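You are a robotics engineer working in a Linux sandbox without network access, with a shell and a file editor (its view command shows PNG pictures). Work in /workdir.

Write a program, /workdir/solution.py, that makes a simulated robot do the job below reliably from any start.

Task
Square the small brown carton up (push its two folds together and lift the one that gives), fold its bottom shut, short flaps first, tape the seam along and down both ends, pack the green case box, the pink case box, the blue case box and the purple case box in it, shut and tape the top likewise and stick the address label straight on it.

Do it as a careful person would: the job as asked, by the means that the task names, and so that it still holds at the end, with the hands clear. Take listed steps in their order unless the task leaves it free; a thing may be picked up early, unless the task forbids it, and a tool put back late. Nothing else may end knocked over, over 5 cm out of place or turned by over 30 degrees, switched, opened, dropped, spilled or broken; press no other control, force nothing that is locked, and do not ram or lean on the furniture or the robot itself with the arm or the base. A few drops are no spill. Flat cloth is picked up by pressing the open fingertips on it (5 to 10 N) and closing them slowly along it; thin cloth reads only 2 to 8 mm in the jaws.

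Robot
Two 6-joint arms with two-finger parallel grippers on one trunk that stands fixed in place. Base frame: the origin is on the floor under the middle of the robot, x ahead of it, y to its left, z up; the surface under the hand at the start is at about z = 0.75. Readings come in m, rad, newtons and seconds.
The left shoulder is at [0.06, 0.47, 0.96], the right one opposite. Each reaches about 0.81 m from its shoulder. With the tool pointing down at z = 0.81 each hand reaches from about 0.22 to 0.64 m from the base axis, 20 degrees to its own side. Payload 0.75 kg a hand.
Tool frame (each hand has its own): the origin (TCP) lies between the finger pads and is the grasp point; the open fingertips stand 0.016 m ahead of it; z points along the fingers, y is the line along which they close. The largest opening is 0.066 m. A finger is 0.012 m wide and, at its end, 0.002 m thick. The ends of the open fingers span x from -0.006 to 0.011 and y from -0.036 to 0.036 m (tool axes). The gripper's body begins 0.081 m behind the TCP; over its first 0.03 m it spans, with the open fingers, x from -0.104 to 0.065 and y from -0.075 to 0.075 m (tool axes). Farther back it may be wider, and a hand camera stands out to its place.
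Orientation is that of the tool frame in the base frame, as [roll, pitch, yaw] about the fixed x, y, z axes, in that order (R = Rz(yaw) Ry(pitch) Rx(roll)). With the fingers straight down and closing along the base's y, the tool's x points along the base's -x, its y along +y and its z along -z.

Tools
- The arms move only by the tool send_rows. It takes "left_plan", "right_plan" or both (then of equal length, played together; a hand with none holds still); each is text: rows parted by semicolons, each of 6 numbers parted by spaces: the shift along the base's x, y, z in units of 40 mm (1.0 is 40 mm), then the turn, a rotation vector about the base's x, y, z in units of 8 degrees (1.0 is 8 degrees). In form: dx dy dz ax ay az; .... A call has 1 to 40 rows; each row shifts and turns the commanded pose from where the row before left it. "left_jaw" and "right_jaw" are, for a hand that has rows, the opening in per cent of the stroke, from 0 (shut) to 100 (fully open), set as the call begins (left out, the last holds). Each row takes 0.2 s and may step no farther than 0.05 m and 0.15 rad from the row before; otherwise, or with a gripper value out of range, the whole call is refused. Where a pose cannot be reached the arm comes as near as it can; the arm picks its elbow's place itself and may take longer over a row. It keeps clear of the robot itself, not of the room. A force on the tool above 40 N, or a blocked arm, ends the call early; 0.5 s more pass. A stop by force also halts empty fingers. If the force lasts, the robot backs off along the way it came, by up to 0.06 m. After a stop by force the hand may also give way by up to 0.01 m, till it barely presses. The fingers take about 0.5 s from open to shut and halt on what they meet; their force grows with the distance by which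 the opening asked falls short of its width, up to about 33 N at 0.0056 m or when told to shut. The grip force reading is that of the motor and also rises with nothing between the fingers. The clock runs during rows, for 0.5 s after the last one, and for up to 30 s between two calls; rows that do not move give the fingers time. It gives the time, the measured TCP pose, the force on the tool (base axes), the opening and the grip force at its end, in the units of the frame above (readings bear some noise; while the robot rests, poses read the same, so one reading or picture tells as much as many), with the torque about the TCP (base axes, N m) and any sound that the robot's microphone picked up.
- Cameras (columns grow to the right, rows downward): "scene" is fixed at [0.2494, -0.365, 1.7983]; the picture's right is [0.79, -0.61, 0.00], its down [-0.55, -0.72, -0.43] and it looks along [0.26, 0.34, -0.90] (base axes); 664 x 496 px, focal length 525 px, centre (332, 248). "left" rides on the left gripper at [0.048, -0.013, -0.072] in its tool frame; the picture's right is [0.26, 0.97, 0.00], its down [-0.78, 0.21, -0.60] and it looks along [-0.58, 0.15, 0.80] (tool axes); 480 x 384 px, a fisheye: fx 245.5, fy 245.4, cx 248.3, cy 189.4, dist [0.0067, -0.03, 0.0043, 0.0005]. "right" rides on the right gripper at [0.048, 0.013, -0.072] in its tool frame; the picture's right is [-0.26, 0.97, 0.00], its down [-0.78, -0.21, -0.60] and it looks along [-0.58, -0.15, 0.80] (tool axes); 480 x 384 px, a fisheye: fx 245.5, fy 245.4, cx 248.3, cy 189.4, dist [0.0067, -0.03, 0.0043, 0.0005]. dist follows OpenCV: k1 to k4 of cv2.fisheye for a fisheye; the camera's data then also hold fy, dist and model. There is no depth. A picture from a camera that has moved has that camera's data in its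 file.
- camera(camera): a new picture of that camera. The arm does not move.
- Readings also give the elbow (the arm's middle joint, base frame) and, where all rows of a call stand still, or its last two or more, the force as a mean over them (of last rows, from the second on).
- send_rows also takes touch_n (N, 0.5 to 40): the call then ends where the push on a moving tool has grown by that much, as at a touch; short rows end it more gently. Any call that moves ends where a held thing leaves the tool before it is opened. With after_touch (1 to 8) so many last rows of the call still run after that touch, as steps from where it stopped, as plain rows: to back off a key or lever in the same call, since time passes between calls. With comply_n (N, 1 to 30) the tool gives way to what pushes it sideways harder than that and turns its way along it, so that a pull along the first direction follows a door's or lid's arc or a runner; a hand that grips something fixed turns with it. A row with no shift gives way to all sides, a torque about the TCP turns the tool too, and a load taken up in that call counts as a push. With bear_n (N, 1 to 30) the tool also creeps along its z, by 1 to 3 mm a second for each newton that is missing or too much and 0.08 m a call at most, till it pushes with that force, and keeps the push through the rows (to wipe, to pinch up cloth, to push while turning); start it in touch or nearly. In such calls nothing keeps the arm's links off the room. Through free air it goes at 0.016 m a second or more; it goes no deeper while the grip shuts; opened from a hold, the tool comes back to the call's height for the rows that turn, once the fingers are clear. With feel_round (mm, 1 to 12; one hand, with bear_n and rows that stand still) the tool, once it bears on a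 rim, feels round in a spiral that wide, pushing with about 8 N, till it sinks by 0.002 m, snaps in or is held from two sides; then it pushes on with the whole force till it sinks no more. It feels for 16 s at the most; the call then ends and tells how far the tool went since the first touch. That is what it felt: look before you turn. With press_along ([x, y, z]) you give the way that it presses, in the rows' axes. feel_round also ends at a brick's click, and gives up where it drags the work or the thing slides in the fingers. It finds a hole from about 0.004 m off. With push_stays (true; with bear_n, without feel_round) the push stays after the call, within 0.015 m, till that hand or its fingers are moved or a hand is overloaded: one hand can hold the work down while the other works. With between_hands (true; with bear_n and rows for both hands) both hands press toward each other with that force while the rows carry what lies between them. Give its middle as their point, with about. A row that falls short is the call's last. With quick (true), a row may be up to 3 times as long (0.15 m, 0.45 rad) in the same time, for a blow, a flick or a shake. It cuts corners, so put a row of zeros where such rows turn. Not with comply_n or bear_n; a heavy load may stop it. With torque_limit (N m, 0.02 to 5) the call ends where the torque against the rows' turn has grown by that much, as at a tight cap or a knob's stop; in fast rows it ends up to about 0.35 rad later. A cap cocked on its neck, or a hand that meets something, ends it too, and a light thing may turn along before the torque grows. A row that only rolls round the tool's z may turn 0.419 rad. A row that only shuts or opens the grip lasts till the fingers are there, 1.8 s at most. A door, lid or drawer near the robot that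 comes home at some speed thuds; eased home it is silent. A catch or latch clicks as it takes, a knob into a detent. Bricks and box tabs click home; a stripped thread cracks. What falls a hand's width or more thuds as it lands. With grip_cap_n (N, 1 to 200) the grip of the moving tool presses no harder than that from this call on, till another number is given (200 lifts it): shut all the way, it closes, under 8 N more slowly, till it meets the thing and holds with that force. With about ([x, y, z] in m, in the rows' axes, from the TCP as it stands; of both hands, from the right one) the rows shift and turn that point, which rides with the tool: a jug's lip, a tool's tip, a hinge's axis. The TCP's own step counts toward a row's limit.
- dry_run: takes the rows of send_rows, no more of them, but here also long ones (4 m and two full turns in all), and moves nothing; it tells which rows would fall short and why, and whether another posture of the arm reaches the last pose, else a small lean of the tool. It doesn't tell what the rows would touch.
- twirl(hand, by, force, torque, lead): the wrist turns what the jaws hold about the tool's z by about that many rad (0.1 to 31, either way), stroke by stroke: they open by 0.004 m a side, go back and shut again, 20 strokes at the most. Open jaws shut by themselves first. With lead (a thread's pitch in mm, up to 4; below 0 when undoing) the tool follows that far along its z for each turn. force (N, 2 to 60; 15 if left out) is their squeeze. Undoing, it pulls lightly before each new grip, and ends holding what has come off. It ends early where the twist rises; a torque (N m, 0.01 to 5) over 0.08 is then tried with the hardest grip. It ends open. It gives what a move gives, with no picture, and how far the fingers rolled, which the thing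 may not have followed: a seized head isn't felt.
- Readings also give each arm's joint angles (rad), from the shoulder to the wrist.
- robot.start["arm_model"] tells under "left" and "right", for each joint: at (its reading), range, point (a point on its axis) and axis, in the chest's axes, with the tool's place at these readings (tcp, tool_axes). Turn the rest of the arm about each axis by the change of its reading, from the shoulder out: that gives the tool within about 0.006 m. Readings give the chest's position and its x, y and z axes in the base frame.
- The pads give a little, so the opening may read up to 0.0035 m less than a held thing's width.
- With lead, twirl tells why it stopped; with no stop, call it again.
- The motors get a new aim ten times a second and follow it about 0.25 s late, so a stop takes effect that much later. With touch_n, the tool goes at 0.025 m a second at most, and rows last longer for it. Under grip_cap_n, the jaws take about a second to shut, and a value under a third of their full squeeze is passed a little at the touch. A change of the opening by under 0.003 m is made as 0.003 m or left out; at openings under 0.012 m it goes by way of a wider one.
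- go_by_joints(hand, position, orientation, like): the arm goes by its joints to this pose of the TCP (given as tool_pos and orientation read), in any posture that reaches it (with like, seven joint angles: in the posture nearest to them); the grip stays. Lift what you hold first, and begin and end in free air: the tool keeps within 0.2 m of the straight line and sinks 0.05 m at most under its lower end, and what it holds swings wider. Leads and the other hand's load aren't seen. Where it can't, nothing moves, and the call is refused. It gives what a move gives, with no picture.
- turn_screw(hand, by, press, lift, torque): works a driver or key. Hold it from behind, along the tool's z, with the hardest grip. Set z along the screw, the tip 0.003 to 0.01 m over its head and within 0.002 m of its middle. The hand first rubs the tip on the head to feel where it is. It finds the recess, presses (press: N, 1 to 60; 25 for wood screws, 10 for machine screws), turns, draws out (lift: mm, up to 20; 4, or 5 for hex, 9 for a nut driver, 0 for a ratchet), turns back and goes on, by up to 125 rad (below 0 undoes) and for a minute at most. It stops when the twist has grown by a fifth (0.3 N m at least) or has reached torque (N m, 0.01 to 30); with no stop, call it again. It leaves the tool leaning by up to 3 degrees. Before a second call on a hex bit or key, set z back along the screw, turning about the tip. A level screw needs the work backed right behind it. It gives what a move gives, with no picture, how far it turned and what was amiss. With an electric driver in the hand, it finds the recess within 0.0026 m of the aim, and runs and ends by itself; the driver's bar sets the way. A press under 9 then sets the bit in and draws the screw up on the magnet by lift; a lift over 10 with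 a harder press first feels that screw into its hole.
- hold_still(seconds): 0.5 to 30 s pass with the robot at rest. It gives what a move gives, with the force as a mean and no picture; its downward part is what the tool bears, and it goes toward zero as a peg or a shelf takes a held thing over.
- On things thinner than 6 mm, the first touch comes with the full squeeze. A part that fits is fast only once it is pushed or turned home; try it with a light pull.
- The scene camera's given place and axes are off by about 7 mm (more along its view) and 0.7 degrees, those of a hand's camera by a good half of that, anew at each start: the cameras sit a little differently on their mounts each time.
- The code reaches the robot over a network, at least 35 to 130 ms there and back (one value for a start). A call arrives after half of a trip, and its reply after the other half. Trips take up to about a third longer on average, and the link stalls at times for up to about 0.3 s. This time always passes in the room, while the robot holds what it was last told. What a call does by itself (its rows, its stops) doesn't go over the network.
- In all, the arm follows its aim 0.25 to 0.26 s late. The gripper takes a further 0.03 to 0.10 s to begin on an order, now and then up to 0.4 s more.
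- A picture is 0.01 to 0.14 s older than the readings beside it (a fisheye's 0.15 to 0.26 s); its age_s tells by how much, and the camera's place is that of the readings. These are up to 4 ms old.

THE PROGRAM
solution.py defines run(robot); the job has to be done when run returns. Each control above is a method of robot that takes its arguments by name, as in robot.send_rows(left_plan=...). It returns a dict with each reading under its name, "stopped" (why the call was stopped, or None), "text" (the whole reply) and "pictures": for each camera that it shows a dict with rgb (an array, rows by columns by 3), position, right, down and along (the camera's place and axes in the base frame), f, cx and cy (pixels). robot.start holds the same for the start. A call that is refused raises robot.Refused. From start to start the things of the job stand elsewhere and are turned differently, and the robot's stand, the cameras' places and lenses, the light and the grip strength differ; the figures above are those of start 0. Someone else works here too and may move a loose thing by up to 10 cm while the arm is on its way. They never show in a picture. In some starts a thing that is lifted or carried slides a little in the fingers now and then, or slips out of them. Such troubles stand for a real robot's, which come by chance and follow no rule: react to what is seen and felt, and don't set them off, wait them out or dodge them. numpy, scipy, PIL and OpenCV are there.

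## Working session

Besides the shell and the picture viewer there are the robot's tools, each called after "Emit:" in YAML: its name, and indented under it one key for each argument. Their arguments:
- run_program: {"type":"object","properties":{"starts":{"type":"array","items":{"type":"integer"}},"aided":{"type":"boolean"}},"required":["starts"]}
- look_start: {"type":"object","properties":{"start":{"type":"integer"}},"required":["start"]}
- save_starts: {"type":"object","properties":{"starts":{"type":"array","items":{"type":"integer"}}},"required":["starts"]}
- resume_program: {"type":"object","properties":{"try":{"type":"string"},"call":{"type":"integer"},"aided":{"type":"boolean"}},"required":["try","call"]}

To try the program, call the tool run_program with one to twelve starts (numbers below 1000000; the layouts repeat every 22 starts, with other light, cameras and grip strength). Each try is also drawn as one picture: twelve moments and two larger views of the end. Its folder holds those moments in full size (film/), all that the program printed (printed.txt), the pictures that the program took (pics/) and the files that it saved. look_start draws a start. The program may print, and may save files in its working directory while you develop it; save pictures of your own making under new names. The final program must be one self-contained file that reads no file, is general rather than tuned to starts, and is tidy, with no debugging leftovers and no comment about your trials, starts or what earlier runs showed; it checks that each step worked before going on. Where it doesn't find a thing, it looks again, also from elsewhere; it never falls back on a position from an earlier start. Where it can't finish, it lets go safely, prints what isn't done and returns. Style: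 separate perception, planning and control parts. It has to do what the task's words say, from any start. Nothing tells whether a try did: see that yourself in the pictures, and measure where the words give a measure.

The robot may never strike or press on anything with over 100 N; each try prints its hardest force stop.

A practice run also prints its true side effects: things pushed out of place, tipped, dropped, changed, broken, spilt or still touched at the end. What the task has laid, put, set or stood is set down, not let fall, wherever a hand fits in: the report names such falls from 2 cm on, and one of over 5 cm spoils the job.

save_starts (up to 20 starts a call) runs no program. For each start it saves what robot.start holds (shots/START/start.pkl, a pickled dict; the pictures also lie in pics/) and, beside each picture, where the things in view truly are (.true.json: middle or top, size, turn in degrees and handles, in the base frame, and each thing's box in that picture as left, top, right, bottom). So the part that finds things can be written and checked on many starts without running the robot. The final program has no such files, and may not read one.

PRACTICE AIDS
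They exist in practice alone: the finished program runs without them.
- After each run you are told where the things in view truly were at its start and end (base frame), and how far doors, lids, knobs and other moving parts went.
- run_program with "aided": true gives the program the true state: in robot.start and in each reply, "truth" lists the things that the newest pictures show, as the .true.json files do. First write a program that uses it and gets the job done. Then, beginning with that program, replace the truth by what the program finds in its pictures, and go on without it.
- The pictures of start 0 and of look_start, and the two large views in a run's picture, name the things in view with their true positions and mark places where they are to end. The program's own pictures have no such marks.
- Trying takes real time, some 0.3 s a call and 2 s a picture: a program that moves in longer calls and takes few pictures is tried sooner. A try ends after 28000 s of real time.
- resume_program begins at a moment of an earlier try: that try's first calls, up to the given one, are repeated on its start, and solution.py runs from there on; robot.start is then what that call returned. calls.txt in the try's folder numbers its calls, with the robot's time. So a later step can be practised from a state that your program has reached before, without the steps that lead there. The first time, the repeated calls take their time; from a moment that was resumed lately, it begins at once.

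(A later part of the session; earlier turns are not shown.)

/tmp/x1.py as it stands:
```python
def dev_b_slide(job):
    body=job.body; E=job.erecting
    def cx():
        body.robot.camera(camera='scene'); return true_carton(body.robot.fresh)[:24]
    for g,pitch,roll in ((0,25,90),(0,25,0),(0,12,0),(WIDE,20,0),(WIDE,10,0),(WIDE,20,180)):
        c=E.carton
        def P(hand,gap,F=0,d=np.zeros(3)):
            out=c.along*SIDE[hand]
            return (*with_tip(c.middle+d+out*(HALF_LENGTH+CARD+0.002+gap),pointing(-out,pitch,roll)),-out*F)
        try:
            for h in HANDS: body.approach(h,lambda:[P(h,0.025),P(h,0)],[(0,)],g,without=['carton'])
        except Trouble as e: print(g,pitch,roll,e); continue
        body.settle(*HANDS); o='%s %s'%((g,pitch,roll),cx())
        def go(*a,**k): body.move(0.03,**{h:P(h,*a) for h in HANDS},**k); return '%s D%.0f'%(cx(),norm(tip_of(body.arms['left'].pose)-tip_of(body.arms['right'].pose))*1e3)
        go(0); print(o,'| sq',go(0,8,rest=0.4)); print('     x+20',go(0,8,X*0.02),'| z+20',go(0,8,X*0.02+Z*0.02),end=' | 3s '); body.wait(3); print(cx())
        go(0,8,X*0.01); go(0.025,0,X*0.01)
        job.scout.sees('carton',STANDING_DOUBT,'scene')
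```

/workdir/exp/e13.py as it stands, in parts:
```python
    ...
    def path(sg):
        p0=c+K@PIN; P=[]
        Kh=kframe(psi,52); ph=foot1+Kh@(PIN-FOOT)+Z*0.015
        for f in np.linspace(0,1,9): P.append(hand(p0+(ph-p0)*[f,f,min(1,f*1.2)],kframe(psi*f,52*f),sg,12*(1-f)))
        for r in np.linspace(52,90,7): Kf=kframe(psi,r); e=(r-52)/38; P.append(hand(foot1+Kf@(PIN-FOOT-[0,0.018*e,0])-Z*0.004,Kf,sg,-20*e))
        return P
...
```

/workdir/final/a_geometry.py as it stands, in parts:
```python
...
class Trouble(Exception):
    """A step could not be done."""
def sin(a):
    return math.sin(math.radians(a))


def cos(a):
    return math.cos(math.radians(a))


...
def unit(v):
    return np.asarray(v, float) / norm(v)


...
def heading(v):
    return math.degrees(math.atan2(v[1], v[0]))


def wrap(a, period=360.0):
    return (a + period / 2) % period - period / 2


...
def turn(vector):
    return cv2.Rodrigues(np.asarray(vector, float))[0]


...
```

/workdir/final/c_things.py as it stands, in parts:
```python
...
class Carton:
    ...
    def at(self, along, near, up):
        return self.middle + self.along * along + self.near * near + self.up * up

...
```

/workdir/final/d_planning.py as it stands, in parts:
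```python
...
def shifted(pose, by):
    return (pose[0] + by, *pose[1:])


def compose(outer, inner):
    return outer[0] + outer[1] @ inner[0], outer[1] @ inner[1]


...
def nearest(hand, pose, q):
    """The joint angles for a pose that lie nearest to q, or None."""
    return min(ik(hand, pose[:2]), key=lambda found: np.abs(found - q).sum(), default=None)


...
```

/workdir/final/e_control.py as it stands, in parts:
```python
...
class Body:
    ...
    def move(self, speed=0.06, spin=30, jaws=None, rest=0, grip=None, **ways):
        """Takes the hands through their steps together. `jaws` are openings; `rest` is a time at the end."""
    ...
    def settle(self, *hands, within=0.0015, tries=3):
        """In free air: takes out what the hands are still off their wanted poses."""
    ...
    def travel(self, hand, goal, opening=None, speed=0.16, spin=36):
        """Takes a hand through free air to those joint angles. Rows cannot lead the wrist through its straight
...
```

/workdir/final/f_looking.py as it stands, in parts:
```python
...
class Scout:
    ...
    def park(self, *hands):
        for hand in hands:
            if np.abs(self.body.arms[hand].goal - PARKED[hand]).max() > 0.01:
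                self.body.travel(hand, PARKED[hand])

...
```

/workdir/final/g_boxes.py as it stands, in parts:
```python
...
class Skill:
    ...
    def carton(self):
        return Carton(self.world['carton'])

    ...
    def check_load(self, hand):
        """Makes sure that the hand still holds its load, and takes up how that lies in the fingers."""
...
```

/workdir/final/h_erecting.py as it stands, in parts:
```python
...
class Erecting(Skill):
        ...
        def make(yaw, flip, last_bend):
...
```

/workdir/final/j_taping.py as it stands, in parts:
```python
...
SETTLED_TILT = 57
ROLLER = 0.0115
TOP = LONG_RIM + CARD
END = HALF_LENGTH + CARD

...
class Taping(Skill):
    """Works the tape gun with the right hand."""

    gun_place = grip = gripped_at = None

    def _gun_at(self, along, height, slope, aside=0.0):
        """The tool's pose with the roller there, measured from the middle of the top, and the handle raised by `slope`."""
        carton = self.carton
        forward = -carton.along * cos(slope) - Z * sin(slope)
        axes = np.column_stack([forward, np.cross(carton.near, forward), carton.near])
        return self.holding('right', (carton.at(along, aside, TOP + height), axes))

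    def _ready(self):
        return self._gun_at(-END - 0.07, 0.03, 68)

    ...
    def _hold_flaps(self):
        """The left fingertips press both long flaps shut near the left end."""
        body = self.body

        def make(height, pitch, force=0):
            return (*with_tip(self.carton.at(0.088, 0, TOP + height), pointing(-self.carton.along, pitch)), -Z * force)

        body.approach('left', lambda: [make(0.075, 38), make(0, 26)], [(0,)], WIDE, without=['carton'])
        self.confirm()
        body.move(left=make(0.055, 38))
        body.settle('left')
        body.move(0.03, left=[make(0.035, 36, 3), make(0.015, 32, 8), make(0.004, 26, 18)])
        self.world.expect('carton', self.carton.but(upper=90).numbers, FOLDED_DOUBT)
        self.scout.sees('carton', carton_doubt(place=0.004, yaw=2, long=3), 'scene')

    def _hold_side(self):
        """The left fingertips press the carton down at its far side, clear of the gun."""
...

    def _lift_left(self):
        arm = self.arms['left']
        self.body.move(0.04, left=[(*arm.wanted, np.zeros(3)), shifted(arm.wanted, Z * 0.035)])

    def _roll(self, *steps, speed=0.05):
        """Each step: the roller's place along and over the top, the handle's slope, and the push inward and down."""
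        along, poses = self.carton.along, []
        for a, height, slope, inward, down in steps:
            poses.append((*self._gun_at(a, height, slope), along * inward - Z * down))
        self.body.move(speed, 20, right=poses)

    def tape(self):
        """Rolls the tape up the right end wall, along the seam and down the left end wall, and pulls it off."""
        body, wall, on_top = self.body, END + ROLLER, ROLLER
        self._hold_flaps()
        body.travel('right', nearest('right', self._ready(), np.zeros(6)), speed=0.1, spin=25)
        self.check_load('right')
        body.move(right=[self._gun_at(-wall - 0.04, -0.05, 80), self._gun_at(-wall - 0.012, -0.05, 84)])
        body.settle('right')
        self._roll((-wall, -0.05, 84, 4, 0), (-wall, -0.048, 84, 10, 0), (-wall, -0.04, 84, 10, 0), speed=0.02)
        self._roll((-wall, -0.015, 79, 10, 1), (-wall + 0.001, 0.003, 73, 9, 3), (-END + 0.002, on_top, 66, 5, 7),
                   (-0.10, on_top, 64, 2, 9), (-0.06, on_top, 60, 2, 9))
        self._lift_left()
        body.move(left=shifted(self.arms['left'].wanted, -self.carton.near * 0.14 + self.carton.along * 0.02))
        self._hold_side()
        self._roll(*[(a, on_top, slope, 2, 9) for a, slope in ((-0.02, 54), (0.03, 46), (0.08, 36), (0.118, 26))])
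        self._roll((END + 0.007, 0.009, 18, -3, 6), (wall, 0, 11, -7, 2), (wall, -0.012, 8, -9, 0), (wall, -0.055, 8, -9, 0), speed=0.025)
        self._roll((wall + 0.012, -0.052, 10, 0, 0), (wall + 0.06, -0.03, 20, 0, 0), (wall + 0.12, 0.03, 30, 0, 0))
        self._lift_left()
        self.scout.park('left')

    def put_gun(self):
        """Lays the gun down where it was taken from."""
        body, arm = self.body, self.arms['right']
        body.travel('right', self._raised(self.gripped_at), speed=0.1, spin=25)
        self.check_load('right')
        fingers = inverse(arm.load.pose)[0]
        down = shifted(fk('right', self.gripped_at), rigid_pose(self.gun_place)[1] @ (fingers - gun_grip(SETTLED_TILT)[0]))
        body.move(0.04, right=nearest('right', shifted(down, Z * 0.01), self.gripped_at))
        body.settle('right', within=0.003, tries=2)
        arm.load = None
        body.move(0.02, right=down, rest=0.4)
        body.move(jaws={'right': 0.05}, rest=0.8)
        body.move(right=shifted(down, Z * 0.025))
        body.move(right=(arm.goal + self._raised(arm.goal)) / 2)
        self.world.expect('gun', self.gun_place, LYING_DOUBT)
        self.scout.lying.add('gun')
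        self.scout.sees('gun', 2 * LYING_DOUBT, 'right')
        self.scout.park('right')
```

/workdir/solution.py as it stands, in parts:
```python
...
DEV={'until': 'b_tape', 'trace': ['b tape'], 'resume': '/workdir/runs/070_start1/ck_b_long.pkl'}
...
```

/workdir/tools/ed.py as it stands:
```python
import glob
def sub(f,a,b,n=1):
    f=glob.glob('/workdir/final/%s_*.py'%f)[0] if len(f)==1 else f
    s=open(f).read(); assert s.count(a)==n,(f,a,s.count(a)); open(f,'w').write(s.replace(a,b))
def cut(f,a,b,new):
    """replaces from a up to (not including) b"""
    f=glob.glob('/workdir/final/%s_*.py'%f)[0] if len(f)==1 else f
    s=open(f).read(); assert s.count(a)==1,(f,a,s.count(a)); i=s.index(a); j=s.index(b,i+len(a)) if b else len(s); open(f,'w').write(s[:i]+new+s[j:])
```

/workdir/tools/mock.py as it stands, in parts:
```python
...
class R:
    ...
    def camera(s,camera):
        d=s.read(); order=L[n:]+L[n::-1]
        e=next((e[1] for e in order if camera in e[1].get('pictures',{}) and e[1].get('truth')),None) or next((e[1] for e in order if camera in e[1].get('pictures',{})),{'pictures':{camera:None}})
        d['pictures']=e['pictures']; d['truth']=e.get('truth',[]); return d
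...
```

```bash
cd /workdir && sed -n 1,215p final/d_planning.py; cat build.py
```

```text
# ======================================================================================
# Planning: hand poses, and ways that keep clear of the room
# ======================================================================================

TIP = 0.016
WIDE = 0.066
REACH = 0.588
FURNITURE = Shape.joined([Shape.block((-0.13, 0, 0.73), (0.60, 1.6, 0.20)), Shape.block((-0.35, 0, 1.3), (0.2, 0.2, 1.0)),
                          Shape.block((0.90, -0.2, 0.88), (0.24, 1.0, 0.27)), Shape.block((0.4, -1.0, 1.2), (1.2, 0.1, 1.0))])
GUN_BALLS = np.array([[*GUN_ROLL + rz(a) @ X * 0.03, 0.033] for a in range(0, 360, 60)]
                     + [[x, 0.034, 0, 0.018] for x in np.arange(-0.28, -0.16, 0.025)]
                     + [[x, y, z, 0.014] for x, y in ((0, 0), (-0.012, 0.02), (-0.04, 0.015)) for z in (-0.015, 0.015)])
BOX_BALLS = np.array([[x, y, 0, 0.022] for x in (-0.033, 0, 0.033) for y in (-0.011, 0.011)])


class NoRoom(Trouble):
    """No way was found for a move."""


def hand_balls(hand, opening):
    """The hand as balls (x, y, z, radius) in the tool's frame."""
    balls = [(x, y, -0.085, 0.016) for x in (-0.01, 0.01) for y in np.linspace(-0.06, 0.06, 7)]
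    balls += [(0, 0, z, 0.036) for z in (-0.125, -0.16, -0.20)]
    balls += [(0.047, -0.013 * SIDE[hand], -0.083, 0.019), (-0.05, 0, -0.118, 0.02)]
    balls += [(-0.085, y, -0.122, 0.026) for y in (-0.008, 0.008)]
    for back in (0.002, 0.011, 0.022, 0.035, 0.050, 0.068):
        radius = 0.001 + 0.19 * back
        balls += [(x * (0.006 + 0.285 * back - radius), y * (opening / 2 + radius), TIP - back, radius)
                  for x in (-1, 1) for y in (-1, 1)]
    return np.array(balls)


def hand_gap(hand, pose, shape, opening, behind=0.01):
    """How near the hand, from so far behind its grasp point on, comes to a shape."""
    balls = hand_balls(hand, opening)
    balls = placed_balls(balls[balls[:, 2] < -behind], pose)
    return (shape.distance(balls[:, :3]) - balls[:, 3]).min()


def placed_balls(balls, pose):
    return np.column_stack([pose[0] + balls[:, :3] @ pose[1].T, balls[:, 3]])


def arm_balls(hand, q, balls):
    """The hand's balls at these joint angles, and seven more along the forearm and the upper arm."""
    pose, points, _ = chain(hand, q)
    base, elbow, wrist = points[1:4]
    links = [[*elbow + (wrist - elbow) * share, 0.032] for share in (0.82, 0.62, 0.42, 0.2)]
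    links += [[*base + (elbow - base) * share, 0.05] for share in (1.0, 0.7, 0.4)]
    return np.vstack([placed_balls(balls, pose), links])


def gaps(balls, others):
    """How far each ball is from the nearest of the others."""
    return (cdist(balls[:, :3], others[:, :3]) - others[:, 3]).min(1) - balls[:, 3]


class Room:
    """What an arm, with these balls for its hand and load, has to keep clear of. `top` is the direction in the
    tool's frame of the load's upper side, which may not be turned down."""

    def __init__(self, hand, balls, shapes, other_arm=None, top=None):
        self.hand, self.balls, self.other_arm, self.top = hand, balls, other_arm, top
        self.shape = Shape.joined([FURNITURE, *shapes])

    def clearance(self, q):
        if self.top is not None and fk(self.hand, q)[1][2] @ self.top < -0.2:
            return -1.0
        balls = arm_balls(self.hand, q, self.balls)
        least = (self.shape.distance(balls[:, :3]) - balls[:, 3]).min()
        outer = balls[:len(self.balls)][np.hypot(self.balls[:, 0], self.balls[:, 1]) > 0.045]
        least = min(least, gaps(outer, balls[-7:]).min() + 0.015, (balls[:, 2] - balls[:, 3]).min() - TABLE)
        if self.other_arm is not None:
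            least = min(least, gaps(balls, self.other_arm).min() - 0.008)
        return least


def clear_options(hand, make, options, shapes, opening, least=0.004, behind=0.01):
    """Those options at whose poses the hand keeps clear of the shapes, one for each pose; tight ones cost more."""
    kept = []
    for cost, *arguments in options:
        gap = min(hand_gap(hand, pose[:2], shape, opening, behind) for pose, shape in zip(make(*arguments), shapes))
        if gap >= least:
            kept.append((cost + max(0, 1 - (gap - least) / 0.01), *arguments))
    return kept


def with_tip(tip, axes, across=0.0):
    """The pose that has its fingertip there; `across` picks a point off the middle, along the tool's y."""
    return np.array(tip) - axes @ [0, across, TIP], axes


def tip_of(pose):
    return pose[0] + pose[1][:, 2] * TIP


def shifted(pose, by):
    return (pose[0] + by, *pose[1:])


def compose(outer, inner):
    return outer[0] + outer[1] @ inner[0], outer[1] @ inner[1]


def inverse(pose):
    return -pose[1].T @ pose[0], pose[1].T


def pointing(way, pitch, roll=0):
    """Axes of a hand that points along a level direction, pitched down; unrolled, its jaws close level."""
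    return frame(way * cos(pitch) - Z * sin(pitch), np.cross(Z, way)) @ rz(roll)


def between(a, b, share):
    return a[0] + (b[0] - a[0]) * share, turn(rotvec(b[1] @ a[1].T) * share) @ a[1]


def nearest(hand, pose, q):
    """The joint angles for a pose that lie nearest to q, or None."""
    return min(ik(hand, pose[:2]), key=lambda found: np.abs(found - q).sum(), default=None)


def strain(hand, q):
    """From 0 up: how near joint angles come to their limits, to a straight wrist and to full reach."""
    to_limit = min((q - JOINT_MIN).min(), (JOINT_MAX - q).min())
    return (max(0, 1 - to_limit / 0.3) ** 2 + max(0, 1 - abs(q[4]) / 0.4) ** 2
            + max(0, (stretch(hand, fk(hand, q)) - 0.54) / 0.06) ** 2)


def postures(hand, poses):
    """Every run of joint angles that follows the poses without a jump."""
    dense = [poses[0][:2]]
    for a, b in zip(poses, poses[1:]):
        count = math.ceil(max(norm(b[0] - a[0]) / 0.04, norm(rotvec(b[1] @ a[1].T)) / 0.25, 1e-3))
        dense += [between(a, b, (k + 1) / count) for k in range(count)]
    for first in ik(hand, dense[0]):
        run = [first]
        for pose in dense[1:]:
            q = nearest(hand, pose, run[-1])
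            if q is None or np.abs(q - run[-1]).max() > 0.9 or stretch(hand, pose) > REACH:
                break
            run.append(q)
        else:
            yield run


def choose(room, make, options, now, least=0.004, roomy=0.02):
    """Each option is a cost and the arguments from which `make` makes poses. Gives the arguments of the
    best one that the arm can follow in the clear, the joint angles with which it begins, and its whole cost."""
    hand = room.hand
    runs = [(cost + 2 * max(strain(hand, q) for q in run) + 0.06 * np.abs(run[0] - now).sum(), run, arguments)
            for cost, *arguments in options for run in postures(hand, make(*arguments))]
    best, result = np.inf, None
    for cost, run, arguments in sorted(runs, key=lambda r: r[0]):
        if cost >= best:
            break
        clearance = min(room.clearance(q) for q in run)
        cost += 2 * max(0, 1 - (clearance - least) / roomy) ** 2
        if clearance >= least and cost < best:
            best, result = cost, (arguments, run[0], cost)
    if result is None:
        raise NoRoom(f'the {hand} hand has no room for the next move')
    return result


def free_way(room, start, goal, margin=0.025):
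    """Joint angles to pass on the way from start to goal. Near either end less than the margin will do."""
    hand, rng = room.hand, np.random.default_rng(0)
    ends = [(fk(hand, q), min(margin, room.clearance(q))) for q in (start, goal)]

    def clear(a, b):
        count = math.ceil(max((np.abs(b - a) * [6, 6, 5, 2, 2, 1.5]).max() / 0.2, 1))
        for q in np.linspace(a, b, count + 1)[rng.permutation(count + 1)]:
            at = fk(hand, q)[0]
            if room.clearance(q) < min([margin] + [c + 0.2 * norm(at - pose[0]) for pose, c in ends]) - 0.002:
                return False
        return True

    stops = [start, goal]
    for (pose, _), q in zip(ends, (start, goal)):
        for back, up in ((0, 0.07), (0.06, 0), (0.05, 0.14), (0.12, 0.04)):
            stops.append(nearest(hand, shifted(pose, Z * up - pose[1][:, 2] * back), q))
    stops = stops[:2] + [q for q in stops[2:] if q is not None and stretch(hand, fk(hand, q)) < REACH]
    for extra in (0, 25, 60):
        for _ in range(extra):
            q = start + (goal - start) * rng.random() + rng.normal(size=6) * [0.35, 0.35, 0.35, 0.3, 0.4, 0.3]
            q = np.clip(q - [0, 0.25, 0.1, 0, 0, 0], JOINT_MIN + 0.1, JOINT_MAX - 0.1)
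            if room.clearance(q) > margin and stretch(hand, fk(hand, q)) < 0.58:
                stops.append(q)
        length = cdist(stops, stops, 'minkowski', w=[4, 4, 3, 1, 1, 0.4])
        queue, done = [(length[0, 1], 0.0, (0,))], set()
        while queue:
            _, gone, way = heapq.heappop(queue)
            if way[-1] in done or (len(way) > 1 and not clear(stops[way[-2]], stops[way[-1]])):
                continue
            if way[-1] == 1:
                return [stops[i] for i in way[1:]]
            done.add(way[-1])
            for i in set(range(len(stops))) - done:
                further = gone + length[way[-1], i] + 0.1
                heapq.heappush(queue, (further + length[i, 1], further, way + (i,)))
    raise NoRoom(f'the {hand} arm finds no free way')


def looking(hand, target, distance, bearing, elevation, roll=0):
    """The pose from which the hand's camera sees the target clear of the fingers, from that bearing."""
    sight = unit([-0.33, 0.09 * SIDE[hand], 0.94])
    towards = pointing(-rz(bearing) @ X, elevation, roll)
    axes = towards @ frame(sight, Y).T
    return target - towards[:, 2] * distance - axes @ [0.048, -0.013 * SIDE[hand], -0.072], axes


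#!/usr/bin/env python3
"""build.py [final] | [from=RUNNO:step] [until=step] [trace=a,b] [truths=1] [looks=1] [extra=file]"""
import sys,glob,pickle,re
src=''.join(open(f).read() for f in sorted(glob.glob('/workdir/final/[a-y]_*.py')))
if sys.argv[1:]!=['final']:
    D=dict(a.split('=') for a in sys.argv[1:])
    for k in D:
        if D[k].isdigit(): D[k]=int(D[k])
    if 'trace' in D: D['trace']=D['trace'].split(',')
    if 'from' in D:
        no,step=D.pop('from').split(':'); d=glob.glob('/workdir/runs/%s*'%(no if '_' in no else no.zfill(3)))
        d=[x for x in d if x.endswith(no)] if '_' in no else d; assert len(d)==1,d
        D['resume']=d[0]+'/ck_%s.pkl'%step
        print('resume',d[0].split('/')[-1],re.search(r'== %s #(\d+)'%step.replace('_',' '),open(d[0]+'/printed.txt').read()).group(1))
    src+='\nDEV=%r\n'%D+open('/workdir/tools/dev.py').read()
    if 'extra' in D: src+=open(D['extra']).read()
open('/workdir/solution.py','w').write(src)
```

```bash
cd /workdir && cat tools/dev.py; sed -n 1,80p exp/e30.py | cut -c1-220
```

```text
# ---------------- development hooks ----------------
import pickle as _pk, os as _os, glob as _gl, traceback as _tb, time as _tm, io as _io
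np.set_printoptions(precision=3,suppress=True,linewidth=200)
class _Proxy:
    def __init__(s,r,n): s.r=r; s.n=n; s.start=r.start; s.Refused=r.Refused; s.truth={}; s.fresh=[]; s.last=r.start; s.pics=0
    def __getattr__(s,k):
        f=getattr(s.r,k)
        def call(**a):
            s.n+=1; r=f(**a)
            if 'time_s' in r: s.last=r
            if r.get('truth') is not None and k=='camera':
                t=r['truth']; s.fresh=t['things'] if isinstance(t,dict) else t; s.truth.update({x['name']:x for x in s.fresh})
            if r.get('stopped'): print('  #%d STOP %s'%(s.n,str(r['stopped'])[:90]))
            if r.get('heard') and DEV.get('heard',1): print('  #%d heard %s'%(s.n,r['heard']))
            return r
        return call
class _P(_pk.Pickler):
    def persistent_id(s,o):
        if isinstance(o,_Proxy): return 'robot'
        if isinstance(o,View): return 'none'
        if isinstance(o,type) and globals().get(o.__name__) is o: return 'class '+o.__name__
class _U(_pk.Unpickler):
    def persistent_load(s,k): return s.robot if k=='robot' else None if k=='none' else globals()[k[6:]]
def true_carton(fresh):
    T={t['name'][19:]:t for t in fresh if 'carton' in t['name']}; A=[];B=[]
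    for n,t in T.items():
        if n.endswith('flap') and 'pivot' in t:
            s,e=n.split()[:2]; e=1 if e=='top' else -1
            A.append({'front':(0,-.085,.0505*e),'back':(0,.085,.0505*e),'left':(.12,0,.047*e),'right':(-.12,0,.047*e)}[s]); B.append(t['pivot'])
    th=[T[k]['now'] for k in ('left wall','right wall') if k in T]+[180-T[k]['now'] for k in ('back wall',) if k in T]
    fl=lambda e:' '.join('%.0f'%T[k]['now'] if k in T else '?' for k in ['%s %s flap'%(s,e) for s in ('left','front','right','back')])
    o='th %s bot %s top %s'%(th[:1],fl('bottom'),fl('top'))
    if len(A)>2 and th:
        A=np.array(A); A[:,0]-=A[:,1]*cos(th[0]); A[:,1]*=sin(th[0]); B=np.array(B); R=Rotation.align_vectors(B-B.mean(0),A-A.mean(0))[0].as_matrix(); c=B.mean(0)-R@A.mean(0)
        o='%s yaw %.1f t %s '%(np.round(c*1e3).astype(int),math.degrees(math.atan2(-R[0,0],R[1,0])),np.round(R[:,2],2))+o
    elif '' in T: o='front %s yaw %s tilt %s '%(T['']['centre'],T['']['yaw']+90,T['']['tilt'])+(o if th else '')
    return o
def report(job,tag='',shoot=True,things=True):
    p=job.body.robot; w=job.world
    if DEV.get('mock'): return
    if shoot: p.camera(camera='scene')
    if 'carton' in w:
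        c=Carton(w['carton']); print('   %s est %s yaw %.1f roll %.0f sh %.1f up %s'%(tag,np.round(c.middle*1e3).astype(int),c.yaw,c.roll,c.shear,np.round(c.upper).astype(int)))
    if p.fresh:
        print('   %s tru %s'%(tag,true_carton(p.fresh)))
        T={t['name']:t for t in p.fresh}; o=[]
        for n in COLOURS:
            t=T.get(n+' case box')
            if t and n in w: e=w[n][:3]-t['centre']; o.append('%s %.0f %.0f %.0f'%(n[:2],*e[:2]*1e3,wrap(w[n][3]-t['yaw'],180)))
        if things and o: print('   box err',' | '.join(o))
def where(job,tag=''):
    b=job.body; o='   #%d %s'%(b.robot.n,tag); I=lambda v:' '.join('%d'%round(x) for x in v)
    for h,a in b.arms.items():
        if np.abs(a.goal-PARKED[h]).max()>0.01: o+=' |%s tip %s e(%s) F(%s) g%.1f'%(h[0].upper(),I(tip_of(a.pose)*1e3),I((tip_of(a.pose)-tip_of(a.wanted))*1e3),I(b.robot.last[h+'_contact_force']),a.gap*1e3)
    print(o)
def _wrap_moves(job):
    if not DEV.get('trace'): return
    for fn in ('move','settle'):
        def make(f,fn):
            def g(self,*a,**k):
                import sys; fr=sys._getframe(1)
                try: return f(self,*a,**k)
                finally:
                    if job.tracing and fr.f_code.co_name not in ('travel','look_from'):
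                        where(job,'%s:%d%s'%(fr.f_code.co_name,fr.f_lineno,fn[0]*(fn!='move')))
                        if DEV.get('truths') and fn=='move' and not DEV.get('mock'):
                            self.robot.camera(camera=DEV['truths'] if DEV['truths']!=1 else 'scene'); t=true_carton(self.robot.fresh)
                            if t!=getattr(job,'_t',''): print('        ',t)
                            job._t=t
            return g
        setattr(Body,fn,make(getattr(Body,fn),fn))
def _wrap_looks(job):
    f=Scout.look
    def g(self,camera,sought=None):
        v=f(self,camera,sought)
        if DEV.get('looks') or any(x is False and (camera=='scene' or n in (sought,'carton')) for n,x in v.items()): print('   #%d look %s'%(self.body.robot.n,camera),' '.join(n[:3]+{True:'+',False:'!',None:'?'}[x] for n,x in v.items() if DEV.get('looks') or x is False))
        if DEV.get('keep',1) and self.view is not None:
            _pk.dump((self.world.__dict__,self.view.given,self.view.fix,camera,{h:a.reading for h,a in self.body.arms.items()}),open('look%03d.pkl'%self.body.robot.n,'wb'))
            img=np.ascontiguousarray(self.view.rgb[...,::-1]); sh=Shape.joined([self.world.shape(n) for n in self.world.things]); e=Edges(self.view,sh,self.view.fix)
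            if len(e.panel):
                for p in self.view.project(e.points(sh)): cv2.circle(img,tuple(np.round(p*8).astype(int)),6,(0,0,255),-1,cv2.LINE_AA,3)
            cv2.imwrite('look%03d.jpg'%self.body.robot.n,img)
        return v
    Scout.look=g
def run(robot):
    proxy=_Proxy(robot,0); job=Job(proxy); first=0
    if DEV.get('resume'):
        u=_U(open(DEV['resume'],'rb')); u.robot=proxy; n,name,state=u.load(); proxy.n=n
        fresh=job; job.world,job.body,job.scout=state['world'],state['body'],state['scout']
        for k,v in fresh.__dict__.items():
            if isinstance(v,Skill): v.__dict__.update(state[k].__dict__ if k in state else dict(body=job.body,scout=job.scout,world=job.world,arms=job.body.arms))
        first=[s[0] for s in job.steps()].index(name)+1
    for a in job.body.arms.values(): a.__dict__.setdefault('trim',np.zeros(6))
    job.tracing=False; _wrap_moves(job); _wrap_looks(job)
    for name,step in job.steps()[first:]:
        job.tracing=any(k in name for k in DEV.get('trace') or ()); t0=_tm.process_time()
        try: (globals().get('dev_'+name.replace(' ','_')) and (lambda:globals()['dev_'+name.replace(' ','_')](job)) or (lambda:job.do(name,step)))()
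        except Exception as e:
            tb=_tb.extract_tb(e.__traceback__); print('FAILED',name,'#%d'%proxy.n,repr(e),' < '.join('%s:%d'%(f.name,f.lineno) for f in tb[:1:-1][:5])); 
            if not DEV.get('mock'): where(job); report(job)
            return job
        if not DEV.get('mock'):
            job.tracing=False; report(job,things=DEV.get('boxes',0)) if DEV.get('report',1) else 0
            _P(open('ck_%s.pkl'%name.replace(' ','_'),'wb')).dump((proxy.n,name,{k:v for k,v in job.__dict__.items()}))
            print('== %s #%d t%.0f cpu%.0f'%(name,proxy.n,proxy.last['time_s'],_tm.process_time()-t0))
        if name.replace(' ','_')==DEV.get('until'): break
    return job
def run(robot):
    b=Bot(robot); resume(b,'044_start1',-1)
    c=np.array([0.433,-0.111,0.886]); s=rz(D(48))@Y; n=np.cross(Z,s)
    P=lambda a,nn,z: c+s*a/1e3+n*nn/1e3+Z*(0.053+z/1e3)
    _,_,ot,Gt=gun_truth(b,gunaxes(s,65),show=False)
    def gp(a,z,al,d=0): G=gunaxes(s,al); return holding(P(a,0,z)-G[:,1]*d/1e3,G,ot,Gt)
    off={}
    def go(a,z,al,d,**k):
        n0=len(b.log); servo(b,'_',off=off,right=gp(a,z,al,d),**k); h=[l[1].get('heard') for l in b.log[n0:] if l[1].get('heard')]; gap=b.last['right_finger_gap']; e=b.pose('right')[0]-gp(a,z,al,d)[0]
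        g=gun_truth(b,gunaxes(s,al),show=False); T=b.truth; fl=[T['small brown carton %s bottom flap'%k]['now'] for k in ('front','back')]
        print('#%d'%n0,(a,z,al,d),'->',g and np.round([(g[0]-P(0,0,0))@e*1e3 for e in (s,n,Z)]).astype(int),g and 'al %.0f nod %.0f'%(math.degrees(math.asin(-g[1][2,0])),math.degrees(math.asin(g[3][1,0]))),'gap %.1f'%(ga
        return g
    g=go(-175,-48,78,0,again=1)
    if g: o,G,ot,Gt=g
    go(-150,-48,78,0,again=1)
    for x in ((-135,-48,82,15),(-135,-44,83,25),(-135,-40,84,35),(-135,-36,84,45),(-135,-15,78,45),(-133,3,72,45),(-122,11,66,45),(-100,12,64,45),(-78,12,62,45)):
        go(*x,gain=0,v=0.01)
    shift(b,'_',[0,0,70],n=6); shift(b,'_',[-10,30,20],n=3,left_jaw=0); go(-78,12,62,45,gain=0)
    L=lambda z: low(rz(D(-50))@-s,P(20,-64,z+5),32,180,1,0)
    b.move(tag='_',left=[(b.cmd['left'][0]+[0.08,0.08,0],None),L(40)]); servo(b,'L',again=1,left=L(12))
    r=b.move(tag='press',left=(None,None),n=12,bear_n=12,press_along=[0,0,-1],push_stays=True); print(r['text'][:200])
    for x in ((-40,12,56,45),(0,12,52,45),(40,12,48,45),(80,12,44,45),(115,12,40,45),(130,6,36,40)):
        go(*x,gain=0,v=0.01)
    for x in ((128,-20,30,25),(120,-45,28,25),(120,-65,28,25)):
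        go(*x,gain=0,v=0.01)
    for al in (40,50,60,70):
        go(128,-60,al,0,gain=0,v=0.01)
    go(175,-60,65,0,gain=0,v=0.01); go(200,20,60,0,gain=0,v=0.01)
    b.cam('left')
    b.save()
```

```bash
cd /workdir && grep -n "def gun_truth" -A22 src/dev.py | cut -c1-260; ls exp | tr '\n' ' '; python3 - <<'E'
import json
t=json.load(open('shots/1/pics/'+[f for f in __import__('os').listdir('shots/1/pics') if 'scene' in f and 'true' in f][0]))
t=t['things'] if isinstance(t,dict) else t
for x in t:
    if 'gun' in x['name'] or 'label' in x['name'] or 'feeder' in x['name']: print(x)
E
```

```text
229:def gun_truth(b,G0,cam='scene',show=True):
230-    """true gun frame (roller, axes) and the same in the right tool's frame"""
231-    from scipy.optimize import least_squares
232-    r=b.r.camera(camera=cam); b.take(r); t=[t for t in r.get('truth',[]) if 'gun' in t['name']]
233-    if not t or 'handles' not in t[0]: print('   gun not seen',t); return None
234-    t=t[0]; v=unit(np.array(t['handles'][0])-t['centre'])
235-    def res(w):
236-        G=Rot.from_rotvec(w).as_matrix()@G0
237-        return np.r_[G@unit([-93.5,-17,0])-v,math.acos(min(1,G[2,2]))-D(t['tilt']),0.5*math.hypot(G[0,0],G[1,0])*wrap(math.atan2(G[1,0],G[0,0])-D(t['yaw'])),0.01*w]
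238-    G=Rot.from_rotvec(least_squares(res,np.zeros(3)).x).as_matrix()@G0; o=np.array(t['centre'])+G@[0.1415,-0.0505,0]
239-    p,R=b.pose('right'); Gt=R.T@G; ot=R.T@(o-p)
240-    if show: print('   gun roller',np.round(o*1e3).astype(int),'al %.0f tilt %d'%(math.degrees(math.asin(-G[2,0])),t['tilt']),'| in tool',np.round(ot*1e3).astype(int),'swing %.0f nod %.0f roll %.0f'%(math.degrees(math.atan2(-Gt[0,0],Gt[2,0])),math.degrees(
241-    return o,G,ot,Gt
242-def gunaxes(s,al):
243-    gx=-(math.cos(D(al))*s+math.sin(D(al))*Z); gz=np.cross(Z,s)
244-    return np.column_stack([gx,np.cross(gz,gx),gz])
245-def holding(roller,G,ot,Gt):
246-    R=G@Gt.T; return (roller-R@ot,R)
cal.py e1.py e10.py e11.py e12.py e13.py e14.py e15.py e16.py e17.py e18.py e19.py e2.py e20.py e21.py e22.py e23.py e24.py e25.py e26.py e27.py e28.py e29.py e3.py e30.py e31.py e32.py e33.py e34.py e35.py e36.py e37.py e4.py e5.py e6.py e7.py e8.py e9.py {'name': 'address label', 'centre': [0.625, 0.16, 0.825], 'size': [0.076, 0.114, 0.0], 'yaw': -90.0, 'tilt': 0, 'foot_top_z': [0.824, 0.826], 'box': [274, 122, 336, 184]}
{'name': 'red tape gun', 'centre': [0.499, -0.503, 0.779], 'size': [0.307, 0.125, 0.058], 'yaw': 5.0, 'tilt': 0, 'foot_top_z': [0.75, 0.808], 'handles': [[0.407, -0.528, 0.779]], 'box': [518, 329, 614, 467]}
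{'name': 'label feeder', 'centre': [0.651, 0.16, 0.787], 'size': [0.12, 0.118, 0.075], 'yaw': -90.0, 'tilt': 0, 'foot_top_z': [0.75, 0.825], 'box': [275, 107, 351, 188]}
```

```bash
cd /workdir && cat > exp/gt.py <<'E'

def _tc(fresh):
    T={t['name'][19:]:t for t in fresh if 'carton' in t['name']}; A=[];B=[]
    for n,t in T.items():
        if n.endswith('flap') and 'pivot' in t:
            s,e=n.split()[:2]; e=1 if e=='top' else -1
            A.append({'front':(0,-.085,.0505*e),'back':(0,.085,.0505*e),'left':(.12,0,.047*e),'right':(-.12,0,.047*e)}[s]); B.append(t['pivot'])
    if len(A)<3: return None
    A=np.array(A);B=np.array(B); R=Rotation.align_vectors(B-B.mean(0),A-A.mean(0))[0].as_matrix(); return B.mean(0)-R@A.mean(0),R,T
def gun_true(job,G0):
    from scipy.optimize import least_squares
    p=job.body.robot; p.camera(camera='scene'); t=[t for t in p.fresh if 'gun' in t['name']]
    c=_tc(p.fresh)
    if c is not None: job._c=c
    if not t or 'handles' not in t[0] or not hasattr(job,'_c'): return 'no gun'
    t=t[0]; v=unit(np.array(t['handles'][0])-t['centre'])
    def res(w):
        G=turn(w)@G0
        return np.r_[G@unit([-93.5,-17,0])-v,math.acos(min(1,G[2,2]))-math.radians(t['tilt']),0.5*math.hypot(G[0,0],G[1,0])*math.radians(wrap(math.degrees(math.atan2(G[1,0],G[0,0]))-t['yaw'])),0.01*w]
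    G=turn(least_squares(res,np.zeros(3)).x)@G0; o=np.array(t['centre'])+G@[0.1415,-0.0505,0]
    cc,R,T=job._c; al=R[:,0]*np.sign(R[:,0]@job.taping.carton.along); nr=np.cross(Z,al); d=o-cc
    end='bottom' if R[2,2]<0 else 'top'
    fl=' '.join('%.0f'%T[k]['now'] if k in T else '?' for k in ['%s %s flap'%(s,e) for e in (end,{'top':'bottom','bottom':'top'}[end]) for s in ('front','back')])
    return 'a%.0f n%.0f h%.0f al%.0f roll%.0f |C%s %.0f %.0f y%.0f fl %s'%(d@al*1e3,d@nr*1e3,(d[2]-TOP)*1e3,math.degrees(math.atan2(-G[2,0],-G[:,0]@al)),math.degrees(math.asin(G[2,2])),'' if c is not None else '?',cc[0]*1e3,cc[1]*1e3,heading(al)-90,fl)
_JOB=[None]
def _roll_traced(self,*steps,speed=0.05):
    for s in steps:
        self.body.heard=''; _roll0(self,s,speed=speed); arm=self.arms['right']; e=(compose(arm.pose,arm.load.pose)[0]-self.carton.at(0,0,TOP))*1e3; c=self.carton
        print('#%d'%self.body.robot.n,'(%.0f %.0f %d %d %d)'%(s[0]*1e3,s[1]*1e3,*s[2:5]),'kin %.0f %.0f %.0f'%(e@c.along,e@c.near,e[2]),'>',gun_true(_JOB[0],compose(arm.wanted,arm.load.pose)[1]),self.body.heard)
_roll0=Taping._roll
def dev_b_tape(job):
    _JOB[0]=job; Taping._roll=_roll_traced; DEV['heard']=0; job.taping.tape()
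dev_t_tape=dev_b_tape
E
python3 - <<'E'
import sys; sys.path.insert(0,'tools')
from ed import *
sub('j',"        self._roll((-wall, -0.05, 84, 4, 0),","        self._roll((-wall - 0.012, -0.05, 84, 0, 0), (-wall, -0.05, 84, 4, 0),")
E
cat exp/gt.py > exp/x1.py; cat >> exp/x1.py <<'E'
def _stop(self): raise Trouble('stop')
Taping._lift_left=_stop
E
./build.py from=073:b_gun until=b_tape extra=exp/x1.py
```

```text
resume 073_start1 329
```

Emit:
resume_program:
  try: "073_start1"
  call: 329
  aided: true

```text
start 1: the program ran to its end; ended at 604 s after 30 calls; force stops 0; side effects: order carton back bottom is still touched; order carton front bottom is still touched; order gun is still touched; picture: runs/074_start1/film.png
truly, at the start (base frame, m): green case box middle [0.346, 0.102, 0.769], turned -41.0 degrees; small brown carton inside top [0.435, -0.085, 0.838], turned -90.0 degrees; pink case box middle [0.376, 0.24, 0.769], turned 170.0 degrees; blue case box middle [0.487, 0.139, 0.769], turned 90.0 degrees; purple case box middle [0.692, -0.273, 0.769], turned -83.0 degrees; address label middle [0.625, 0.16, 0.825], turned -90.0 degrees; small brown carton back bottom flap middle [0.386, -0.255, 0.762], turned to 0.0 degrees (shut 90.0, open 0.0); small brown carton front bottom flap middle [0.386, -0.085, 0.752], turned to 0.0 degrees (shut 90.0, open 0.0); small brown carton back wall middle [0.48, -0.255, 0.762], turned to 178.0 degrees (shut 90.0, open 0.0); small brown carton left bottom flap middle [0.39, -0.05, 0.759], turned to 0.0 degrees (shut 90.0, open 0.0); small brown carton left wall middle [0.48, -0.05, 0.759], turned to 2.0 degrees (shut 90.0, open 0.0); small brown carton back top flap middle [0.574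, -0.255, 0.762], turned to 0.0 degrees (shut 90.0, open 0.0); small brown carton front top flap middle [0.574, -0.085, 0.752], turned to 0.0 degrees (shut 90.0, open 0.0); small brown carton left top flap middle [0.57, -0.05, 0.759], turned to 0.0 degrees (shut 90.0, open 0.0); red tape gun middle [0.499, -0.503, 0.779], turned 5.0 degrees; label feeder middle [0.651, 0.16, 0.787], turned -90.0 degrees
truly, at the end (base frame, m): small brown carton middle [0.358, -0.216, 0.901], turned -33.0 degrees; green case box middle [0.414, 0.566, 0.769], turned 14.0 degrees; small brown carton inside top [0.4, -0.14, 0.945], turned -33.0 degrees; pink case box middle [0.412, 0.434, 0.769], turned 174.0 degrees; blue case box middle [0.534, 0.434, 0.769], turned 176.0 degrees; purple case box middle [0.536, 0.562, 0.769], turned -170.0 degrees; address label middle [0.625, 0.16, 0.825], turned -90.0 degrees; small brown carton left bottom flap middle [0.336, -0.1, 0.936], turned to 90.0 degrees (shut 90.0, open 0.0); red tape gun middle [0.476, -0.185, 1.097], turned -35.0 degrees; small brown carton left wall middle [0.307, -0.079, 0.883], turned to 87.8 degrees (shut 90.0, open 0.0); small brown carton front bottom flap middle [0.375, -0.176, 0.951], turned to 90.3 degrees (shut 90.0, open 0.0); small brown carton back bottom flap middle [0.428, -0.107, 0.952], turned to 90.3 degrees (shut 90.0, open 0.0); small brown carton back wall middle [0.458, -0.074, 0.902], turned to 92.2 degrees (shut 90.0, open 0.0); small brown carton right bottom flap middle [0.468, -0.183, 0.96], turned to 90.0 degrees (shut 90.0, open 0.0); small brown carton left top flap middle [0.319, -0.086, 0.794], turned to 0.0 degrees (shut 90.0, open 0.0); small brown carton front top flap middle [0.371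, -0.221, 0.808], turned to 4.6 degrees (shut 90.0, open 0.0)
truly, parts that move: small brown carton back bottom flap turns from 90 (shut) to 0 (open) degrees: 0 at the start, 0 to 90.3 on the way, 90.3 at the end; small brown carton front bottom flap turns from 90 (shut) to 0 (open) degrees: 0 at the start, 0 to 90.3 on the way, 90.3 at the end; small brown carton back wall turns from 90 (shut) to 0 (open) degrees: 178 at the start, 90.7 to 178 on the way, 92.2 at the end; small brown carton left bottom flap turns from 90 (shut) to 0 (open) degrees: 0 at the start, 0 to 90 on the way, 90 at the end; small brown carton left wall turns from 90 (shut) to 0 (open) degrees: 2 at the start, 2 to 89.3 on the way, 87.8 at the end; small brown carton back top flap turns from 90 (shut) to 0 (open) degrees: 0 at the start, 0 to 0 on the way, 0 at the end; small brown carton front top flap turns from 90 (shut) to 0 (open) degrees: 0 at the start, 0 to 4.6 on the way, 4.6 at the end; small brown carton left top flap turns from 90 (shut) to 0 (open) degrees: 0 at the start, 0 to 0 on the way, 0 at the end
#341 (-147 -50 84 0 0) kin -145 -0 -50 > a-145 n-2 h-49 al84 roll1 |C 429 -152 y56 fl 90 90 ? ? 
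#343 (-135 -50 84 4 0) kin -134 0 -52 > a-138 n-2 h-50 al84 roll1 |C 429 -152 y56 fl 90 90 ? ? 
#345 (-135 -48 84 10 0) kin -122 -3 -49 > a-137 n-4 h-53 al82 roll1 |C 427 -151 y56 fl 90 90 ? ? rip
#347 (-135 -40 84 10 0) kin -119 -6 -40 > a-138 n-5 h-45 al84 roll1 |C 425 -150 y56 fl 90 90 ? ? 
#349 (-135 -15 79 10 1) kin -117 -7 -20 > a-136 n-10 h-25 al80 roll0 |C 425 -150 y56 fl 90 90 1 ? rip
#351 (-134 3 73 9 3) kin -115 -6 -6 > a-137 n-10 h-10 al74 roll0 |C 424 -149 y56 fl 90 90 1 ? rip
#353 (-122 12 66 5 7) kin -115 0 -6 > a-137 n-9 h-9 al65 roll-1 |C 425 -150 y56 fl 90 90 1 ? 
#355 (-100 12 64 2 9) kin -109 6 -5 > a-138 n-5 h-8 al61 roll-1 |C 422 -148 y56 fl 90 90 1 ? 
#357 (-60 12 60 2 9) kin -87 9 7 > a-138 n-3 h1 al56 roll2 |C 407 -145 y56 fl 90 90 4 ? rip
FAILED b tape #358 Trouble('stop') _stop:2267 < tape:2050 < dev_b_tape:2265
   #358  |L tip 355 -112 950 e(-5 -5 7) F(-3 1 29) g65.9 |R tip 462 -152 1107 e(14 -13 -8) F(19 0 2) g23.8
    est [ 433 -155  886] yaw 56.2 roll 0 sh -2.3 up [90 90 90 90]
    tru [ 407 -145  901] yaw 56.6 t [ 0.12 -0.08 -0.99] th [87.8] bot 90 90 90 90 top 0 4 ? ?
   box err gr 8 -3 0 | pi 7 -3 -0 | bl 6 -4 -1 | pu 8 -3 -0
```

```bash
cd /workdir && python3 - <<'E'
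import sys; sys.path.insert(0,'tools')
from ed import *
cut('j',"    def _lift_left(self):","    def put_gun(self):",'''    def _lift_left(self):
        arm = self.arms['left']
        self.body.move(0.04, left=[(*arm.wanted, np.zeros(3)), shifted(arm.wanted, Z * 0.055)])

    def _roll(self, *steps, speed=0.05):
        """Each step: the roller's place along and over the top, the handle's slope, and the push inward and down.
        The gun nods in the fingers under the push. After each step the roller is steered back to the seam."""
        carton, arm = self.carton, self.arms['right']
        for a, height, slope, inward, down in steps:
            push, across = carton.along * inward - Z * down, carton.along * sin(slope) - Z * cos(slope)
            pose = shifted(self._gun_at(a, height, slope, self.aside), across * NOD * (push @ across))
            self.body.move(speed, 20, right=(*pose, push))
            off = (compose(arm.pose, arm.load.pose)[0] - carton.middle) @ carton.near
            self.aside = np.clip(self.aside - 0.6 * off, -0.015, 0.015)

    def tape(self):
        """Rolls the tape up the right end wall, along the seam and down the left end wall, and pulls it off."""
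        body, wall, on_top = self.body, END + ROLLER, ROLLER
        self._hold_flaps()
        body.travel('right', nearest('right', self._ready(), np.zeros(6)), speed=0.1, spin=25)
        self.check_load('right')
        body.move(right=[self._gun_at(-wall - 0.04, -0.05, 80), self._gun_at(-wall - 0.012, -0.05, 84)])
        body.settle('right')
        self.aside = 0.0
        self._roll((-wall, -0.05, 84, 3, 0), (-wall, -0.05, 84, 6.5, 0), (-wall, -0.035, 83, 6.5, 0), (-wall, -0.015, 80, 6.5, 0),
                   (-wall, 0.003, 75, 5, 0), (-wall + 0.004, 0.02, 68, 2.5, 0), speed=0.025)
        self._roll((-END + 0.008, 0.02, 64, 1, 0), (-END + 0.012, on_top, 62, 1, 8), (-0.085, on_top, 60, 1, 8), (-0.055, on_top, 58, 1, 8))
        self._lift_left()
        body.move(left=shifted(self.arms['left'].wanted, -self.carton.near * 0.14 + self.carton.along * 0.02))
        self._hold_side()
        self._roll(*[(a, on_top, slope, 1, 7) for a, slope in ((-0.02, 54), (0.03, 46), (0.08, 36), (0.112, 26))])
        self._roll((END + 0.007, 0.009, 18, -2, 5), (wall + 0.002, 0, 11, -5, 2), (wall, -0.015, 8, -9, 0), (wall, -0.035, 8, -9, 0),
                   (wall, -0.055, 8, -9, 0), speed=0.025)
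        self._roll((wall + 0.012, -0.052, 10, 0, 0), (wall + 0.06, -0.03, 20, 0, 0), (wall + 0.12, 0.03, 30, 0, 0))
        self._lift_left()
        self.scout.park('left')

''')
sub('j',"ROLLER = 0.0115\n","ROLLER = 0.0115\nNOD = 0.0027\n")
sub('j',"gun_place = grip = gripped_at = None","gun_place = grip = gripped_at = aside = None")
sub('j',"make(0.004, 26, 18)","make(0.004, 26, 20)")
E
cp exp/gt.py exp/x1.py; ./build.py from=073:b_gun until=b_tape extra=exp/x1.py
```

```text
resume 073_start1 329
```

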